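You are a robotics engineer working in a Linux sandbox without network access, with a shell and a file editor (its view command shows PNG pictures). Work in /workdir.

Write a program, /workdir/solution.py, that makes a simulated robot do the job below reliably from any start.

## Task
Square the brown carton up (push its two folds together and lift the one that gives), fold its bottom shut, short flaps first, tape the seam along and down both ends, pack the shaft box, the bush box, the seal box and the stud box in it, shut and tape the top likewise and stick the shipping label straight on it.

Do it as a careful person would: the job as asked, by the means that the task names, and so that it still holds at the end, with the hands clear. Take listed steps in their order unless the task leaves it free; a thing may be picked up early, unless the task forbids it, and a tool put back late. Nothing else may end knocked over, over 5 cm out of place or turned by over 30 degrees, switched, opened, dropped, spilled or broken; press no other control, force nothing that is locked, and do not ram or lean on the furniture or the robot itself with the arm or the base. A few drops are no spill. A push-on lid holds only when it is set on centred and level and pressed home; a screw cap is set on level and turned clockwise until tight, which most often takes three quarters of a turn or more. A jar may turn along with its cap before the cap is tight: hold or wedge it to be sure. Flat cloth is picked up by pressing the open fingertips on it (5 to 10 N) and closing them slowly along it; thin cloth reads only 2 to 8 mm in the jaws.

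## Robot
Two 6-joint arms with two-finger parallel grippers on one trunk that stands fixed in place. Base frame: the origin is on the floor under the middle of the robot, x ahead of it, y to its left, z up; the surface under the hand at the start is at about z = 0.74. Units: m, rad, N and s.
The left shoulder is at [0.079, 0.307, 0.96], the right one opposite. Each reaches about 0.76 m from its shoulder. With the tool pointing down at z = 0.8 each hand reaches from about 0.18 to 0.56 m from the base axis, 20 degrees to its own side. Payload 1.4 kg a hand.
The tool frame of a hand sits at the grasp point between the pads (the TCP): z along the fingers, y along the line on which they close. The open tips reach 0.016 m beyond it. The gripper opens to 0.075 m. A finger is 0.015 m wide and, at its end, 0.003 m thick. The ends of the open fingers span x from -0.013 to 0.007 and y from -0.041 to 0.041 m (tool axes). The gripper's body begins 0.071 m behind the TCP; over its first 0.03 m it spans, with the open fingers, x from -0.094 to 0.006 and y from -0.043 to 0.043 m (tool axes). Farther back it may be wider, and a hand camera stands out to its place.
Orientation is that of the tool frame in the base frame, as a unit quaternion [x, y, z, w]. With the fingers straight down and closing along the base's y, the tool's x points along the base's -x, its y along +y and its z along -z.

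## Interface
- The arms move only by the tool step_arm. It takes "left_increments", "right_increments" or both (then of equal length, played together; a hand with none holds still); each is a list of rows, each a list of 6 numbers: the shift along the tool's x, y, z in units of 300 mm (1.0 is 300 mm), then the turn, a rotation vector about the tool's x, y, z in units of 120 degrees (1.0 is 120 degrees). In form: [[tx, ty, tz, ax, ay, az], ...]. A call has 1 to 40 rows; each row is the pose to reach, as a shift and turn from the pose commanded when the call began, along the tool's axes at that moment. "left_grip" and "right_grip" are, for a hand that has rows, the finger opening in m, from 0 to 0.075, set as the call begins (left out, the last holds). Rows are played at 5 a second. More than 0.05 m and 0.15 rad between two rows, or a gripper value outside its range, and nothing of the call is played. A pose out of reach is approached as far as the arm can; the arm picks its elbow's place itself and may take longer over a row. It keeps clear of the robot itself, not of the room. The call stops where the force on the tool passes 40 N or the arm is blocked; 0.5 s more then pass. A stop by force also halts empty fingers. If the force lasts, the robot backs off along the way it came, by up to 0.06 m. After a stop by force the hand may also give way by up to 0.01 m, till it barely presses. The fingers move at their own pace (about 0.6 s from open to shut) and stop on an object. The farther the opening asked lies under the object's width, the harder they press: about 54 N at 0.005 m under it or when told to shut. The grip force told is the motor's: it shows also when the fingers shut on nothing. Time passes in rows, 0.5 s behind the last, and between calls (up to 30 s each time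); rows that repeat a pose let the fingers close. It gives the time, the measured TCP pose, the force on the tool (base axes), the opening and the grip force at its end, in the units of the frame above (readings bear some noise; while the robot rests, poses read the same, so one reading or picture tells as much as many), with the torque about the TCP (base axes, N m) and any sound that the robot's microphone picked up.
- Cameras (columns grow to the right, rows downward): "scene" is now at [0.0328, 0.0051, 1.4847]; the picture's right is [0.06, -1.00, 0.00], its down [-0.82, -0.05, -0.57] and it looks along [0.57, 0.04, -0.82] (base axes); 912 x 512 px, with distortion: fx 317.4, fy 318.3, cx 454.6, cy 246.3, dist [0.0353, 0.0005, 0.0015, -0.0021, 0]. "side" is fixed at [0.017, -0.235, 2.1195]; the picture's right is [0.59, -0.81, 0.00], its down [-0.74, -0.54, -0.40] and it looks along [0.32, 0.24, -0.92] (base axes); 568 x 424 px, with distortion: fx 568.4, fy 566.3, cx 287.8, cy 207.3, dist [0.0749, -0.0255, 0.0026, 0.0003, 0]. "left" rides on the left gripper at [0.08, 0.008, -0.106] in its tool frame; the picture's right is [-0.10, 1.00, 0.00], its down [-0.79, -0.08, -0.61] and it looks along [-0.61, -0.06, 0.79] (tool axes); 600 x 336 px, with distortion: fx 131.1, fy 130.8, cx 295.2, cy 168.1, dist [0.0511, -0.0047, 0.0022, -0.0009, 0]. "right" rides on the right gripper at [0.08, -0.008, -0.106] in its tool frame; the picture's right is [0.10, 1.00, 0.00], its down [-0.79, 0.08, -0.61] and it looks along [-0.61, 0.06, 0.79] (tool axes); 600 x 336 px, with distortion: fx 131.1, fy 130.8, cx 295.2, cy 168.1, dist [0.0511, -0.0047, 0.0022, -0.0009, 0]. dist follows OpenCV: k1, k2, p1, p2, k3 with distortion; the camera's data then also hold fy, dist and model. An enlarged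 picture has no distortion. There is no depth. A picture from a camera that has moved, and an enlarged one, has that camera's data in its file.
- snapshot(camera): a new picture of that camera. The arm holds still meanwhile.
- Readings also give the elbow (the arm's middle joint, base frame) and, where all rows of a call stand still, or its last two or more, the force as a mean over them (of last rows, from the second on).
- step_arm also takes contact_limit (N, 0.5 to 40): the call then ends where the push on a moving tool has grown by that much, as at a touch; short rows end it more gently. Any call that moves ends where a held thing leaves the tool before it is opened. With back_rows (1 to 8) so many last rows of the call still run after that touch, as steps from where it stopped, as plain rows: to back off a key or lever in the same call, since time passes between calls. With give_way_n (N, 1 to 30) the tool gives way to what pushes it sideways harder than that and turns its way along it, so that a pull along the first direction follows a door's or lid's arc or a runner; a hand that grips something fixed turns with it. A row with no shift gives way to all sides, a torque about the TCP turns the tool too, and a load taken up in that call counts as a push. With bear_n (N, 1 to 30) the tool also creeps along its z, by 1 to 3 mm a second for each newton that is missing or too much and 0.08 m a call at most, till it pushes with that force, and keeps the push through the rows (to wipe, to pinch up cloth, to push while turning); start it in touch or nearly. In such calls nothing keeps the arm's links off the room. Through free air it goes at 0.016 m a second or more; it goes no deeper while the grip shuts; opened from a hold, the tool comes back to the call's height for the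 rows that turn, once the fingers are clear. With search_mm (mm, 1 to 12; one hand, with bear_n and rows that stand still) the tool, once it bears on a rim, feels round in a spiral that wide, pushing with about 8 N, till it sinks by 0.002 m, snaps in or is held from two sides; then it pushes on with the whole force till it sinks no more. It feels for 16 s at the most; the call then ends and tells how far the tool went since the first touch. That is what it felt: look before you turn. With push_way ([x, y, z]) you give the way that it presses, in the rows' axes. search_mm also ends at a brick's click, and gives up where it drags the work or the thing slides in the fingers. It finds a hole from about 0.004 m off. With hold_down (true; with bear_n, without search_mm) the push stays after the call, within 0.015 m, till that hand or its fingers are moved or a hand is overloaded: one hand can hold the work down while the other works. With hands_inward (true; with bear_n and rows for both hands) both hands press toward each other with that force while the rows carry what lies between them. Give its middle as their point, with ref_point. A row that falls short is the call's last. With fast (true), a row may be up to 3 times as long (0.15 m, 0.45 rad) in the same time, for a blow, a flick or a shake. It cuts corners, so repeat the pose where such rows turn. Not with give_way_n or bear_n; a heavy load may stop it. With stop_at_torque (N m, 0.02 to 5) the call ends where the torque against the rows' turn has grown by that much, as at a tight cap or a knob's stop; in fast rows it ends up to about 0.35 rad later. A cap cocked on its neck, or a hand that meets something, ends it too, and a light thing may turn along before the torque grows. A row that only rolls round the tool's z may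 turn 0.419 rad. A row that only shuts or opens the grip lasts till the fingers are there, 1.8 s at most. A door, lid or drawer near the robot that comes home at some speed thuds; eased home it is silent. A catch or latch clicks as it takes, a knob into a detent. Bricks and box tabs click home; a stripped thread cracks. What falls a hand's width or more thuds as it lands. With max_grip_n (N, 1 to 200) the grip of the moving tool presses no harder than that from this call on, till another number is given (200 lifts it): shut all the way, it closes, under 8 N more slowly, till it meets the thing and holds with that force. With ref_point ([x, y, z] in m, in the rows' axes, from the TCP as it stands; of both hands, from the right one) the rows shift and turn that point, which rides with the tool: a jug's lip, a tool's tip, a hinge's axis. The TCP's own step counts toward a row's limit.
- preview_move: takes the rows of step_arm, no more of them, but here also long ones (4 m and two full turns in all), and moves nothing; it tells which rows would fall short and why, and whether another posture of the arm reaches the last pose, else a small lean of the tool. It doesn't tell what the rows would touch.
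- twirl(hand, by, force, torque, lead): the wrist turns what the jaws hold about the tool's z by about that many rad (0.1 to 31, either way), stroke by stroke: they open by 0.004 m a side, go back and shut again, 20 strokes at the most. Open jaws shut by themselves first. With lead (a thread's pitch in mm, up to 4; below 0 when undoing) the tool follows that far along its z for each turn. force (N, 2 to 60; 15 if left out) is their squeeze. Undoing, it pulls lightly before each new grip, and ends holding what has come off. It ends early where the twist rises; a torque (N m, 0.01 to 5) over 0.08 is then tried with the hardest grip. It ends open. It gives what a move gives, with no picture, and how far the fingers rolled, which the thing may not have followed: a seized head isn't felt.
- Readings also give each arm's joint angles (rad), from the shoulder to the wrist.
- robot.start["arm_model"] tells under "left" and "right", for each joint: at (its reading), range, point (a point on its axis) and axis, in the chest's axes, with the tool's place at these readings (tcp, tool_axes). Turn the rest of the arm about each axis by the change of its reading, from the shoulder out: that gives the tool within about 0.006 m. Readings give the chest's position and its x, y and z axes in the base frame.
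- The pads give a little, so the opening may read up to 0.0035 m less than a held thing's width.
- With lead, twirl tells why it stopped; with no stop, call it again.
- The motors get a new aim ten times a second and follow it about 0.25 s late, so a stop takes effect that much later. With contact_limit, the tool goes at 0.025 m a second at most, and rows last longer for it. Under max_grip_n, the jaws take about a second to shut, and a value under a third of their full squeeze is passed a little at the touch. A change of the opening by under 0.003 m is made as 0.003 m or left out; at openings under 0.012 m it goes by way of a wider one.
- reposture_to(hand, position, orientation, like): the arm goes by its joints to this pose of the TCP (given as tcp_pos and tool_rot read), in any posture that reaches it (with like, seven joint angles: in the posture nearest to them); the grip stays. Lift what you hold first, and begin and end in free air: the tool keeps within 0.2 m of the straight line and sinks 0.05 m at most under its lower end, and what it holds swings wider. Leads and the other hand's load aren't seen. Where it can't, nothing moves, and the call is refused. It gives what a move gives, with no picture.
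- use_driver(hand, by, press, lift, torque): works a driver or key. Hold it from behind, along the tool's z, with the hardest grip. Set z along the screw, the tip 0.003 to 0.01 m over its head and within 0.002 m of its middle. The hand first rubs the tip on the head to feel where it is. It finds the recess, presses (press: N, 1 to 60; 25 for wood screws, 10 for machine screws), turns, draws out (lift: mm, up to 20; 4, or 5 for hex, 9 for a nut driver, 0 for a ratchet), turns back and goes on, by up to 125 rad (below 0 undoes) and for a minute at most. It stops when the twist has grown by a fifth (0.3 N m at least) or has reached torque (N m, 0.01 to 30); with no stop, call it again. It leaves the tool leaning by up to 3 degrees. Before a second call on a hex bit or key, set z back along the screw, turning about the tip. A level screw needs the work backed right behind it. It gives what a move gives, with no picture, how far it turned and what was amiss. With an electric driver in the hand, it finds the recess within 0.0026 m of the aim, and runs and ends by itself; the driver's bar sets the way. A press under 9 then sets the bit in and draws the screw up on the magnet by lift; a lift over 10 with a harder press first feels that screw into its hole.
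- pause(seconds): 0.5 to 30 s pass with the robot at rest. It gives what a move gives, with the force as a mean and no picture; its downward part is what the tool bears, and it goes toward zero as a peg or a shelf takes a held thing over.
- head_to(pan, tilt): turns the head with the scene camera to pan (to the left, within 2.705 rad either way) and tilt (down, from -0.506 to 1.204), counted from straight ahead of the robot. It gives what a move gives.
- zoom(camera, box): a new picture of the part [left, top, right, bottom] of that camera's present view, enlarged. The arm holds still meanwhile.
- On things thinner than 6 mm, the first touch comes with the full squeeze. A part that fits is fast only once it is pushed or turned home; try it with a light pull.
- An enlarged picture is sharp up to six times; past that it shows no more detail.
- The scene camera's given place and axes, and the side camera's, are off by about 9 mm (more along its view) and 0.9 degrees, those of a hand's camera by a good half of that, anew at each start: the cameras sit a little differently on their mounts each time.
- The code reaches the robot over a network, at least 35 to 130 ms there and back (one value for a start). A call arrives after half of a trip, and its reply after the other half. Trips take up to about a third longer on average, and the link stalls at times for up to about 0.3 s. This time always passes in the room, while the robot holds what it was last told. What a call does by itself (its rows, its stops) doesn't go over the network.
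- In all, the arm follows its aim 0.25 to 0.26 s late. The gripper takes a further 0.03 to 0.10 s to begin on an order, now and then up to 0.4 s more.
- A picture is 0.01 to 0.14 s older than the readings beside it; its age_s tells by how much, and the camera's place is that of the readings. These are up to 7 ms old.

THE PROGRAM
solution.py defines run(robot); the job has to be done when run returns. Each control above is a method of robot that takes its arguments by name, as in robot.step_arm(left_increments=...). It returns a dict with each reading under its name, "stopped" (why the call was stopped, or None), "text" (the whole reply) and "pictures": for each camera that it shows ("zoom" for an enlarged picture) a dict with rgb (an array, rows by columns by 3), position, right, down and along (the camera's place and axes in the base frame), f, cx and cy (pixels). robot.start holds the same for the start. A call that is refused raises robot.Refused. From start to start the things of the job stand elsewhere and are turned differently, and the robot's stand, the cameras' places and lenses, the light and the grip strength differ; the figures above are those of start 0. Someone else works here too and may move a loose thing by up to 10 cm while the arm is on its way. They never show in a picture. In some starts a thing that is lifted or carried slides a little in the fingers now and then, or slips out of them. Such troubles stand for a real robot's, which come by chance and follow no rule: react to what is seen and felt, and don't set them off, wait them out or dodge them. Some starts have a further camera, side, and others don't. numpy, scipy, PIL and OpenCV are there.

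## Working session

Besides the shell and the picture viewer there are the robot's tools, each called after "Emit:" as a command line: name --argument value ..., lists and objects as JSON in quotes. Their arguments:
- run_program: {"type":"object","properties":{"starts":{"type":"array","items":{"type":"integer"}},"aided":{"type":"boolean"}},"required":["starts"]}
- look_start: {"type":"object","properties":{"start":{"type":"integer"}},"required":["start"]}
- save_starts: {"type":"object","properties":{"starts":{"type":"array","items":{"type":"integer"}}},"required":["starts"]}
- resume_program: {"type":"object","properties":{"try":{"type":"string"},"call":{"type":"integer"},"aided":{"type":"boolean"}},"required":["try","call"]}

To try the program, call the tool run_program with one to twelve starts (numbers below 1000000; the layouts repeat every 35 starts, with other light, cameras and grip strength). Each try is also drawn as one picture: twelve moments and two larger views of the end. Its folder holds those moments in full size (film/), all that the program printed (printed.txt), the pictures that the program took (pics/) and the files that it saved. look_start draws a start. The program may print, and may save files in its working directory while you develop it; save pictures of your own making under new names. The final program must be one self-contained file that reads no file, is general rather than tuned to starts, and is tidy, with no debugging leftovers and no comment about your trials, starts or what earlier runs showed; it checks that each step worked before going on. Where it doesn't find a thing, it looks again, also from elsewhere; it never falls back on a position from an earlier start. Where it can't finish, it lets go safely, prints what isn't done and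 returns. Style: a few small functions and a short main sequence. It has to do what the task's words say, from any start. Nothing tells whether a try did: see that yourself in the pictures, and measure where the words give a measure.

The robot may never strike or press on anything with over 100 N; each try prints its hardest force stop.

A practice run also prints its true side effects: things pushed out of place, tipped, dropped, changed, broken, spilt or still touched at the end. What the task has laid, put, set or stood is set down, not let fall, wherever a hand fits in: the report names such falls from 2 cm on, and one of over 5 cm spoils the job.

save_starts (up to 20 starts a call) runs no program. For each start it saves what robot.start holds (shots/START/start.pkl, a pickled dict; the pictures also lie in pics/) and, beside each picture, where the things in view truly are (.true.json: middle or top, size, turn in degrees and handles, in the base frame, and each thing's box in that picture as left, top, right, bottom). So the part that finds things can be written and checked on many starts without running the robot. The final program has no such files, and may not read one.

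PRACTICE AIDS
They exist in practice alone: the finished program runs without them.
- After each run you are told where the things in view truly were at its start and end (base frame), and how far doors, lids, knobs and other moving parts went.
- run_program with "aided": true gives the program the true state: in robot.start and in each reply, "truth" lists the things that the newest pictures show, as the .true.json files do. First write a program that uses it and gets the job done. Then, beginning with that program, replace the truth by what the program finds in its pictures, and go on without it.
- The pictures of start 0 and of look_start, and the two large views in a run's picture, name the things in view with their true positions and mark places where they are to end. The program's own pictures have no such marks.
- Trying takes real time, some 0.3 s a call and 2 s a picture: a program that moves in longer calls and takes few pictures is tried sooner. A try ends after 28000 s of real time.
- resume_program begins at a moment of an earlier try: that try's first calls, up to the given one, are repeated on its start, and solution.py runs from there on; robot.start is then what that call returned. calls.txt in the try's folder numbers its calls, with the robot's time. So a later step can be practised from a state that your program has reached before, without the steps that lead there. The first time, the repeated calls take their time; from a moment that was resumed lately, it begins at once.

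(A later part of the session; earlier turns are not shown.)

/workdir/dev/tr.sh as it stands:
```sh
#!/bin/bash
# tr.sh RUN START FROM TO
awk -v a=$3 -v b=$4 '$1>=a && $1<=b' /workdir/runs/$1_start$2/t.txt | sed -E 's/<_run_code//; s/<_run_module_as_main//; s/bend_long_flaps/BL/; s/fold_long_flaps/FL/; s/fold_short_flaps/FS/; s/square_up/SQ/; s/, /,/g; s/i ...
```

```bash
cd /workdir; for s in 39 40 41 42 44 53 56; do echo "-- $s"; grep -A0 "^  in \|^is_packed" runs/081_start$s/o.txt | awk '/^  in /{l[$2]=$0} /^is_packed/{print l[$2], "|", $7,$8,$9,$10,$11,$12}'; done; dev/tr.sh 081 53 455 520 200 | sed -E 's/(bbf|bw|fbf|lbf|rbf|lw|rw)=[0-9]+ ?//g' | grep -i "lower_box\|release"
```

```text
-- 39
  in shaft box [ 0.025 -0.052  0.033] -89 0 | moved [13. 2.1 0. -0. ]
  in bush box [-0.033 -0.062  0.031] -89 90 | moved [1.4 0. 0. 1.1] 
  in seal box [0.043 0.025 0.034] -88 83 | moved [-0.4 0.1 0. 0.9] 
  in stud box [-0.021  0.008  0.042] -85 43 | moved [-1.6 1.5 0. 0.8] 
-- 40
  in shaft box [ 0.035 -0.067  0.033] 86 90 | moved [ 3.6 -0.4 0. 2.2]
  in bush box [-0.03  -0.078  0.024] 89 0 | moved [-7. -5.9 0. -1.5] 
  in seal box [0.037 0.014 0.019] -88 4 | moved [ 1.2 -3.2 0. -1.4]
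  in stud box [-0.03  -0.     0.036] -90 28 | moved [-2.8 -1.4 0. 0.8] 
-- 41
  in shaft box [ 0.032 -0.061  0.032] 89 0 | moved [7.2 0.1 0. 0.4] 
  in bush box [-0.031 -0.076  0.024] 90 0 | moved [-5.6 -0.7 0. 0.1] 
  in seal box [0.042 0.014 0.026] -89 22 | moved [-2.2 -0.6 0. 0.8] 
  in stud box [-0.019 -0.001  0.036] 89 28 | moved [-6.3 2.5 0. 0.9] 
-- 42
  in shaft box [ 0.035 -0.065  0.033] -90 90 | moved [ 4.2 -2.5 0. 1.8]
  in bush box [-0.032 -0.073  0.024] -89 0 | moved [-9.4 -5.9 0. 1.7] 
  in seal box [0.043 0.012 0.026] 87 21 | moved [ 0.1 -3.9 0. 1.2]
  in stud box [-0.027  0.002  0.036] -82 28 | moved [-4.9 1.4 0. 0.5] 
-- 44
  in shaft box [ 0.032 -0.057  0.032] 89 0 | moved [ 9.8 -6. 0. 2.1]
  in bush box [-0.031 -0.072  0.024] -88 0 | moved [-7.7 -1.7 0. 1.4] 
  in seal box [0.045 0.01  0.025] 87 20 | moved [ 2.3 -5.5 0. 1.3]
  in stud box [-0.022  0.003  0.037] 89 29 | moved [-5. -1.8 0. 1.7] 
-- 53
  in shaft box [ 0.031 -0.065  0.032] 87 0 | moved [10.4 2. 0. 0.2] 
  in bush box [-0.029 -0.076  0.024] 90 0 | moved [-5.9 1.7 0. -0.1] 
  in seal box [0.051 0.009 0.024] 84 17 | moved [2.6 0.9 0. 0.6] 
  in stud box [-0.026 -0.002  0.036] 86 29 | moved [-3.6 2. 0. 1.4] 
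-- 56
  in shaft box [ 0.032 -0.064  0.032] 88 0 | moved [11.6 -0.3 0. -0.1] 
  in bush box [-0.022 -0.049  0.024] 89 0 | moved [ 6.1 -11.2 0. 0.4]
  in seal box [0.049 0.012 0.028] 87 26 | moved [-1.3 0.3 0. 0.5] 
  in stud box [-0.02   0.019  0.04 ] -87 27 | moved [-2.4 -1.1 0. 0.5] 
456 698 track<lower_box<persist C[455,28,792]/3/0 L[3,-63,146]F[0,1,3]o45 bush[461,-40,896]/-88/2
457 699 track<lower_box<persist C[455,28,792]/3/0 L[-9,-62,87]F[0,0,2]o45 bush[451,-37,837]/-88/2
458 700 track<lower_box<persist C[455,28,792]/3/0 L[-34,-63,49]F[0,0,3]o45 bush[425,-39,799]/-87/2
460 702 track<lower_box<persist C[455,28,792]/3/0 L[-33,-74,31]F[1,-1,1]o45 bush[427,-50,782]/-87/2
461 703 lower_box<persist<pack C[455,28,792]/3/0 L[-31,-75,21]F[1,-1,0]o45 bush[429,-51,773]/-87/2
462 704 grip<release<lower_box C[452,27,792]/3/0 L[-27,-76,23]F[0,-1,0]o57 shaf[496,-35,772]/-93/0 bush[428,-51,764]/-87/0
464 707 lower_box<persist C[452,27,792]/3/0 L[5,-63,225]F[0,0,-1]o57
482 741 travel<lower_box<persist C[454,27,792]/3/0 L[1,9,217]F[-1,0,1]o49 seal[453,43,967]/-95/25
483 742 track<lower_box<persist C[454,27,792]/3/0 L[1,9,217]F[-1,0,1]o49
485 743 track<lower_box<persist C[454,27,792]/3/0 L[1,4,150]F[0,0,0]o49 seal[454,36,902]/-91/15
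486 745 track<lower_box<persist C[455,27,792]/3/0 L[11,5,79]F[0,0,0]o49 seal[466,35,832]/-90/10
487 746 track<lower_box<persist C[454,27,792]/3/0 L[28,7,59]F[2,0,-3]o49 seal[478,36,811]/-90/14
489 747 track<lower_box<persist C[454,27,792]/3/0 L[36,21,45]F[4,0,-9]o49 shaf[496,-31,776]/-94/9 seal[487,52,797]/-94/25
490 748 lower_box<persist<pack C[456,24,792]/4/0 L[51,8,33]F[2,1,-8]o49 shaf[502,-42,772]/-93/0 bush[430,-54,764]/-87/0 seal[504,38,784]/-99/37
491 750 grip<release<lower_box C[458,25,792]/3/0 L[48,6,32]F[2,1,-8]o60 shaf[504,-42,772]/-94/0 bush[432,-53,764]/-88/0 seal[509,36,764]/-93/17
493 752 lower_box<persist C[458,25,792]/3/0 L[-4,9,218]F[0,0,1]o61
513 784 travel<lower_box<persist C[458,25,792]/3/0 L[-1,-7,219]F[0,0,1]o32 stud[458,29,962]/-96/25
514 784 track<lower_box<persist C[458,25,792]/3/0 L[-1,-7,219]F[0,0,1]o32
516 786 track<lower_box<persist C[457,25,792]/3/0 L[5,-16,148]F[0,0,1]o32 stud[462,20,892]/-92/15
517 787 track<lower_box<persist C[457,25,792]/3/0 L[-9,-13,80]F[0,0,1]o32 stud[449,20,828]/-91/9
518 788 track<lower_box<persist C[457,25,792]/3/0 L[-29,-13,50]F[0,0,1]o32 stud[430,18,797]/-91/3
520 790 track<lower_box<persist C[458,25,792]/3/0 L[-29,-10,44]F[1,1,-6]o32 stud[430,20,789]/-91/11
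```

```bash
cd /workdir; for s in 40 42 39; do echo "-- $s"; grep -n -E "(shaf|bush)\[[0-9, -]*\]/-?[0-9]+/([1-9][0-9])" runs/081_start$s/t.txt | head -2 | cut -d: -f1 | head -1 | (read n; sed -n "$((n-5)),$((n+4))p" runs/081_start$s/t.txt | sed -E 's/(bbf|bw|fbf|lbf|rbf|lw|rw)=[0-9]+ ?//g; s/, /,/g' | cut -c1-200); grep "^slide" runs/081_start$s/o.txt; done; echo; grep -c "^slide" runs/081_start*/o.txt | tr '\n' ' '
```

```text
-- 40
126 197 track<slide_box<pull_box C[447,52,748]/13/90 L[245,112,67]F[1,0,-1]o0   
127 197 track<slide_box<pull_box C[447,52,748]/13/90 L[245,114,61]F[1,0,-1]o0   
128 199 slide_box<pull_box<shift_box C[447,52,748]/13/90 L[239,115,47]F[1,0,-6]o0   
129 200 track<slide_box<pull_box C[447,52,748]/13/90 L[236,120,45]F[-2,2,-5]o0   
130 201 track<slide_box<pull_box C[447,52,748]/13/90 L[225,132,46]F[-3,3,-4]o0 shaf[646,225,765]/69/0  
131 202 track<slide_box<pull_box C[447,52,748]/13/90 L[204,148,44]F[-1,3,-5]o0 shaf[634,229,773]/69/23  
132 204 track<slide_box<pull_box C[447,52,748]/13/90 L[155,189,7]F[0,0,0]o0 shaf[605,242,766]/68/90  
133 205 track<slide_box<pull_box C[447,52,748]/13/90 L[181,176,16]F[1,-1,0]o0 shaf[612,239,766]/66/90  
134 206 shift<slide_box<pull_box C[447,52,748]/13/90 L[181,177,61]F[-1,0,2]o0   
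136 211 travel<retire<sightings C[447,52,748]/13/90  L[-111,621,239]F[0,0,2]o0   
slide [-0.059  0.038  0.   ] [0.661 0.216 0.79 ] [ 0.51  -0.071 -0.857]
-- 42
385 614 track<slide_box<pull_box C[446,-2,792]/3/0 L[251,214,68]F[1,0,-1]o0   
386 615 track<slide_box<pull_box C[446,-2,792]/3/0 L[249,217,60]F[1,0,-1]o0   
387 617 slide_box<pull_box<shift_box C[446,-2,792]/3/0 L[245,215,48]F[1,0,-7]o0   
388 618 track<slide_box<pull_box C[446,-2,792]/3/0 L[238,222,48]F[-3,2,-5]o0 shaf[677,230,765]/57/0  
389 619 track<slide_box<pull_box C[446,-2,792]/3/0 L[212,240,48]F[-3,2,-5]o0 shaf[656,240,765]/50/0  
390 621 track<slide_box<pull_box C[446,-2,792]/3/0 L[156,276,23]F[1,0,-5]o0 shaf[620,270,767]/51/88  
391 622 track<slide_box<pull_box C[446,-2,792]/3/0 L[149,272,4]F[-1,0,2]o0   
392 623 track<slide_box<pull_box C[446,-2,792]/3/0 L[151,275,12]F[-1,1,2]o0   
393 624 shift<slide_box<pull_box C[446,-2,792]/3/0 L[149,272,56]F[-1,1,2]o0   
395 629 travel<retire<sightings C[446,-2,792]/3/0  L[-209,646,235]F[0,0,4]o0   
slide [-0.004  0.04   0.   ] [0.681 0.202 0.79 ] [ 0.594 -0.094 -0.799]
slide [-0.085  0.052  0.   ] [0.684 0.228 0.79 ] [ 0.598 -0.069 -0.799]
-- 39
418 662 travel<pick<take_box C[472,1,793]/-1/1 L[139,349,65]F[1,0,-1]o75   
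420 663 track<pick<take_box C[472,1,793]/-1/1 L[141,351,52]F[1,0,-1]o75   
421 664 track<pick<take_box C[472,1,793]/-1/1 L[140,349,11]F[1,0,-3]o75   
422 668 grip<pick<take_box C[474,0,793]/-1/1 L[143,348,11]F[1,0,-2]o46 bush[624,346,757]/179/0  
423 669 shift<pick<take_box C[472,1,793]/-1/1 L[129,347,30]F[-1,0,4]o46 bush[611,344,774]/179/3  
424 679 travel<lower_box<persist C[472,1,793]/-1/1 L[35,-45,234]F[0,0,1]o46 bush[506,-43,977]/90/11  
425 680 travel<lower_box<persist C[472,1,793]/-1/1 L[-7,-60,215]F[0,0,1]o46 bush[465,-56,958]/87/5  
426 681 track<lower_box<persist C[472,1,793]/-1/1 L[-6,-59,214]F[0,0,1]o46   
428 683 track<lower_box<persist C[469,1,793]/-1/1 L[0,-65,149]F[0,0,1]o46 bush[468,-63,893]/86/2  
429 684 track<lower_box<persist C[469,1,793]/-1/1 L[-10,-61,76]F[0,0,3]o46 bush[458,-58,821]/87/3  

runs/081_start35/o.txt:0 runs/081_start39/o.txt:0 runs/081_start40/o.txt:1 runs/081_start41/o.txt:4 runs/081_start42/o.txt:2 runs/081_start44/o.txt:3 runs/081_start47/o.txt:0 runs/081_start48/o.txt:0 runs/081_start53/o.txt:0 runs/081_start56/o.txt:2 runs/081_start61/o.txt:0 runs/081_start69/o.txt:0 
```

```bash
cd /workdir; for s in 69 48 61 40; do echo "-- $s"; grep -E " (track<|shift<)?drag<" runs/081_start$s/t.txt | sed -E 's/(bbf|bw|fbf|lbf|rbf|lw|rw|btf|ftf|ltf|rtf)=[0-9]+ ?//g; s/, /,/g; s/(shaf|bush|seal|stud).*//; s/<place_flat|<slide_shut|<upend|<place_finished//g' | grep -v "^[0-9]* [0-9]* shift" | cut -c1-130 | head -16; done; grep -h "^tube\|^turn " runs/081_start69/o.txt runs/081_start48/o.txt
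```

```text
-- 69
80 132 track<drag C[530,166,749]/0/90 L[-2,124,24]F[0,0,-1]o0 R[-3,-115,30]F[1,1,-2]o0   
81 133 drag<_run_code C[530,166,749]/0/90 L[-2,123,17]F[1,0,-3]o0 R[-5,-114,29]F[3,2,-6]o0   
82 139 drag<_run_code C[431,102,748]/21/90 L[-13,118,12]F[-3,-2,-7]o0 R[-11,-121,30]F[-2,0,-9]o0   
94 162 track<drag C[431,101,749]/21/90 L[-2,133,24]F[1,-1,-3]o0 R[3,-108,28]F[1,0,-2]o0   
95 163 drag<_run_code C[431,101,749]/21/90 L[-2,132,17]F[2,-3,-8]o0 R[3,-107,27]F[3,1,-7]o0   
96 166 drag<_run_code C[425,88,748]/19/90 L[-4,130,11]F[-2,-3,-6]o0 R[-4,-106,30]F[-2,-1,-10]o0   
108 189 track<drag C[425,88,749]/19/90 L[-1,130,24]F[0,0,-2]o0 R[3,-106,28]F[1,0,-2]o0   
109 190 drag<_run_code C[425,88,749]/19/90 L[0,131,17]F[2,-2,-8]o0 R[4,-107,27]F[3,1,-7]o0   
110 193 drag<_run_code C[424,86,748]/19/90 L[-2,130,12]F[-2,-2,-6]o0 R[-3,-103,30]F[-3,-1,-10]o0   
188 292 track<drag C[424,87,749]/19/90 L[2,131,24]F[0,-1,-1]o0 R[3,-107,28]F[1,0,-2]o0   
189 293 drag<square_up C[424,87,749]/19/90 L[1,130,17]F[2,-2,-7]o0 R[3,-107,27]F[3,1,-7]o0   
190 296 drag<square_up C[424,86,748]/19/90 L[-1,130,12]F[-2,-2,-5]o0 R[-2,-104,30]F[-2,-1,-10]o0   
202 319 track<drag C[424,86,749]/19/90 L[-1,133,25]F[1,-1,-4]o0 R[2,-106,28]F[1,0,-2]o0   
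203 320 drag<square_up C[424,86,749]/19/90 L[0,132,17]F[2,-2,-8]o0 R[2,-106,26]F[3,1,-7]o0   
204 323 drag<square_up C[423,86,748]/19/90 L[-2,131,11]F[-2,-2,-6]o0 R[-2,-104,29]F[-2,-1,-10]o0   
216 346 track<drag C[423,86,749]/19/90 L[-2,129,26]F[1,-1,-4]o0 R[2,-107,28]F[1,0,-2]o0   
-- 48
60 91 track<drag C[489,116,748]/-12/90 L[-2,122,25]F[0,0,-1]o0 R[-1,-118,26]F[0,1,-1]o0   
61 92 drag<_run_code C[489,116,749]/-12/90 L[-3,123,12]F[0,0,-1]o0 R[-1,-118,15]F[0,1,-2]o0   
62 97 drag<_run_code C[449,68,748]/12/90 L[-14,113,8]F[-3,-1,-4]o0 R[-4,-128,14]F[-2,-2,-4]o0   
74 119 track<drag C[449,68,748]/12/90 L[1,124,25]F[0,-1,-2]o0 R[3,-117,26]F[0,0,-1]o0   
75 120 drag<_run_code C[449,68,749]/12/90 L[2,124,14]F[1,-1,-3]o0 R[3,-116,14]F[1,0,-2]o0   
76 124 drag<_run_code C[440,56,748]/12/90 L[-4,120,8]F[-1,-2,-4]o0 R[1,-120,13]F[-2,-2,-6]o0   
339 540 track<drag C[501,-68,876]/74/0 L[0,102,201]F[0,0,0]o0 R[1,-99,196]F[0,0,1]o0   
340 541 drag C[502,-68,876]/75/0 L[1,103,191]F[0,0,0]o0 R[2,-99,195]F[1,0,-1]o0   
341 548 drag C[438,74,876]/23/0 L[34,128,178]F[1,0,-1]o0 R[0,-88,193]F[-1,3,-6]o0   
346 554 track<drag C[437,74,876]/23/0 L[-1,103,204]F[0,0,-1]o0 R[0,-97,199]F[0,0,1]o0   
347 555 drag C[437,74,876]/23/0 L[-2,103,193]F[0,-1,-1]o0 R[2,-97,193]F[0,0,-1]o0   
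348 558 drag C[439,74,876]/22/0 L[57,117,185]F[0,0,0]o0 R[1,-95,191]F[0,2,-5]o0   
353 564 track<drag C[439,74,876]/22/0 L[-1,101,202]F[0,0,0]o0 R[0,-100,198]F[0,0,1]o0   
354 565 drag C[440,75,876]/22/0 L[-3,101,192]F[0,0,-1]o0 R[0,-99,193]F[0,0,-1]o0   
355 568 drag C[441,76,876]/22/0 L[57,120,186]F[0,0,0]o0 R[-2,-95,192]F[0,3,-6]o0   
360 574 track<drag C[441,76,876]/22/0 L[-3,103,201]F[0,0,0]o0 R[0,-99,198]F[0,0,1]o0   
-- 61
60 93 track<drag C[528,55,748]/-4/90 L[0,123,25]F[0,0,-1]o0 R[-2,-115,27]F[1,0,-2]o0   
61 94 drag<_run_code C[528,54,749]/-5/90 L[0,125,15]F[1,0,-2]o0 R[1,-116,16]F[1,1,-2]o0   
62 100 drag<_run_code C[455,56,748]/14/90 L[-11,124,9]F[-3,1,-4]o0 R[-7,-115,18]F[-3,1,-5]o0   
74 123 track<drag C[454,56,748]/14/90 L[1,124,24]F[0,-1,-1]o0 R[2,-116,25]F[0,0,-1]o0   
75 124 drag<_run_code C[455,56,749]/14/90 L[0,124,14]F[1,-1,-3]o0 R[2,-116,16]F[1,0,-3]o0   
76 127 drag<_run_code C[447,53,748]/13/90 L[-1,125,9]F[-2,0,-3]o0 R[-4,-114,18]F[-3,0,-7]o0   
335 567 track<drag C[500,-61,876]/72/0 L[-4,97,202]F[0,0,0]o0 R[1,-105,199]F[0,0,1]o0   
336 568 drag C[501,-62,876]/74/0 L[-1,99,190]F[0,0,0]o0 R[1,-104,196]F[0,0,-1]o0   
337 575 drag C[410,-4,876]/7/0 L[12,106,188]F[3,1,-6]o0 R[-5,-92,194]F[-3,1,-7]o0   
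342 581 track<drag C[410,-4,876]/7/0 L[-4,101,204]F[0,0,-1]o0 R[1,-99,206]F[1,0,-2]o0   
343 582 drag C[410,-4,876]/7/0 L[-3,102,194]F[0,0,-2]o0 R[1,-99,193]F[1,0,-1]o0   
344 586 drag C[412,-3,876]/6/0 L[45,105,189]F[1,0,-1]o0 R[0,-97,193]F[-1,1,-5]o0   
-- 40
60 95 track<drag C[456,50,748]/13/90 L[0,125,24]F[0,-1,-2]o0 R[3,-116,26]F[0,0,-1]o0   
61 96 drag<_run_code C[456,51,749]/13/90 L[-1,123,13]F[1,0,-2]o0 R[1,-116,14]F[1,0,-2]o0   
62 99 drag<_run_code C[447,52,748]/13/90 L[-4,126,7]F[-2,1,-2]o0 R[-4,-115,14]F[-3,1,-5]o0   
373 587 track<drag C[455,-68,876]/63/0 L[-2,99,205]F[0,0,-1]o0 R[2,-101,198]F[0,0,1]o0   
374 588 drag C[455,-68,876]/63/0 L[-3,100,193]F[0,-1,-1]o0 R[1,-101,191]F[0,0,0]o0   
375 595 drag C[478,61,876]/9/0 L[9,110,186]F[1,1,-4]o0 R[3,-93,190]F[-2,1,-4]o0   
751 1147 track<drag C[500,55,792]/67/0 L[0,99,120]F[0,0,-1]o0 R[-2,-98,115]F[0,0,0]o0   
752 1148 drag C[500,55,792]/67/0 L[0,99,109]F[0,-1,-2]o0 R[-1,-99,109]F[0,0,-1]o0   
753 1155 drag C[436,35,792]/15/0 L[25,112,102]F[4,0,-7]o0 R[-31,-80,104]F[-6,2,-10]o0 
758 1161 track<drag C[436,35,792]/15/0 L[-1,94,120]F[0,0,-1]o0 R[-4,-103,121]F[0,0,-1]o0   
759 1162 drag C[436,35,792]/15/0 L[0,94,109]F[1,0,-1]o0 R[-3,-102,109]F[0,0,-1]o0   
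760 1166 drag C[435,37,792]/14/0 L[67,135,100]F[0,0,0]o0 R[-21,-77,106]F[-3,4,-7]o0 
tube (0.517 0.247 2) 2.0 off [-0.7 -2.4  0.  -0.1] 0.8
tube (0.530 0.253 0) 2.0 off [-1.6 -2.6  0.   0.3] 0.8
tube (0.399 0.183 21) 2.0 off [-3.3  1.9  0.   0.8] 0.5
tube (0.396 0.170 19) 2.0 off [-2.4  2.9  0.   0.8] -0.1
tube (0.395 0.169 19) 2.0 off [-2.2  3.4  0.   0.5] -0.4
tube (0.395 0.169 19) 2.0 off [-0.2 -3.   0.  -0. ] 0.6
tube (0.395 0.169 19) 2.0 off [-0.6 -2.8  0.   0.1] 0.4
tube (0.395 0.169 19) 2.0 off [-1.1  3.4  0.   0.2] -0.6
tube (0.395 0.169 19) 2.0 off [-2.8  2.6  0.   0.4] 0.2
tube (0.394 0.168 19) 2.0 off [-2.8  2.2  0.   0.8] 0.1
tube (0.394 0.168 19) 2.0 off [-2.3  2.1  0.   0.7] 0.4
tube (0.394 0.168 19) 2.0 off [-0.9  3.   0.   0.4] -0.3
tube (0.506 0.202 -12) 2.0 off [-3.7 -4.   0.   0. ] 1.3
tube (0.506 0.202 -12) 2.0 off [-3.9 -4.3  0.   0.2] 1.0
tube (0.430 0.153 12) 2.0 off [ 0.4 -3.   0.   0.3] -0.9
tube (0.423 0.142 12) 2.0 off [-0.3 -2.9  0.   0.7] -0.6
tube (0.423 0.140 12) 2.0 off [-0.  -1.2  0.   0.7] -0.8
tube (0.423 0.140 12) 2.0 off [-0.1 -0.4  0.   0.7] -0.9
tube (0.423 0.140 12) 2.0 off [ 0.4 -0.9  0.   0.8] -1.5
tube (0.423 0.140 12) 2.0 off [-0.2 -0.5  0.   0.8] -0.7
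tube (0.420 0.156 11) 93.7 off [-2.5 -1.1  0.   0.1] -0.0
tube (0.420 0.156 11) 93.7 off [-2.3 -1.3  0.   0.1] -0.1
turn 1 0.011114010731145485 {'right': -90, 'left': -60}
turn 2 -0.05706218173964981 {'right': -90, 'left': -90}
```

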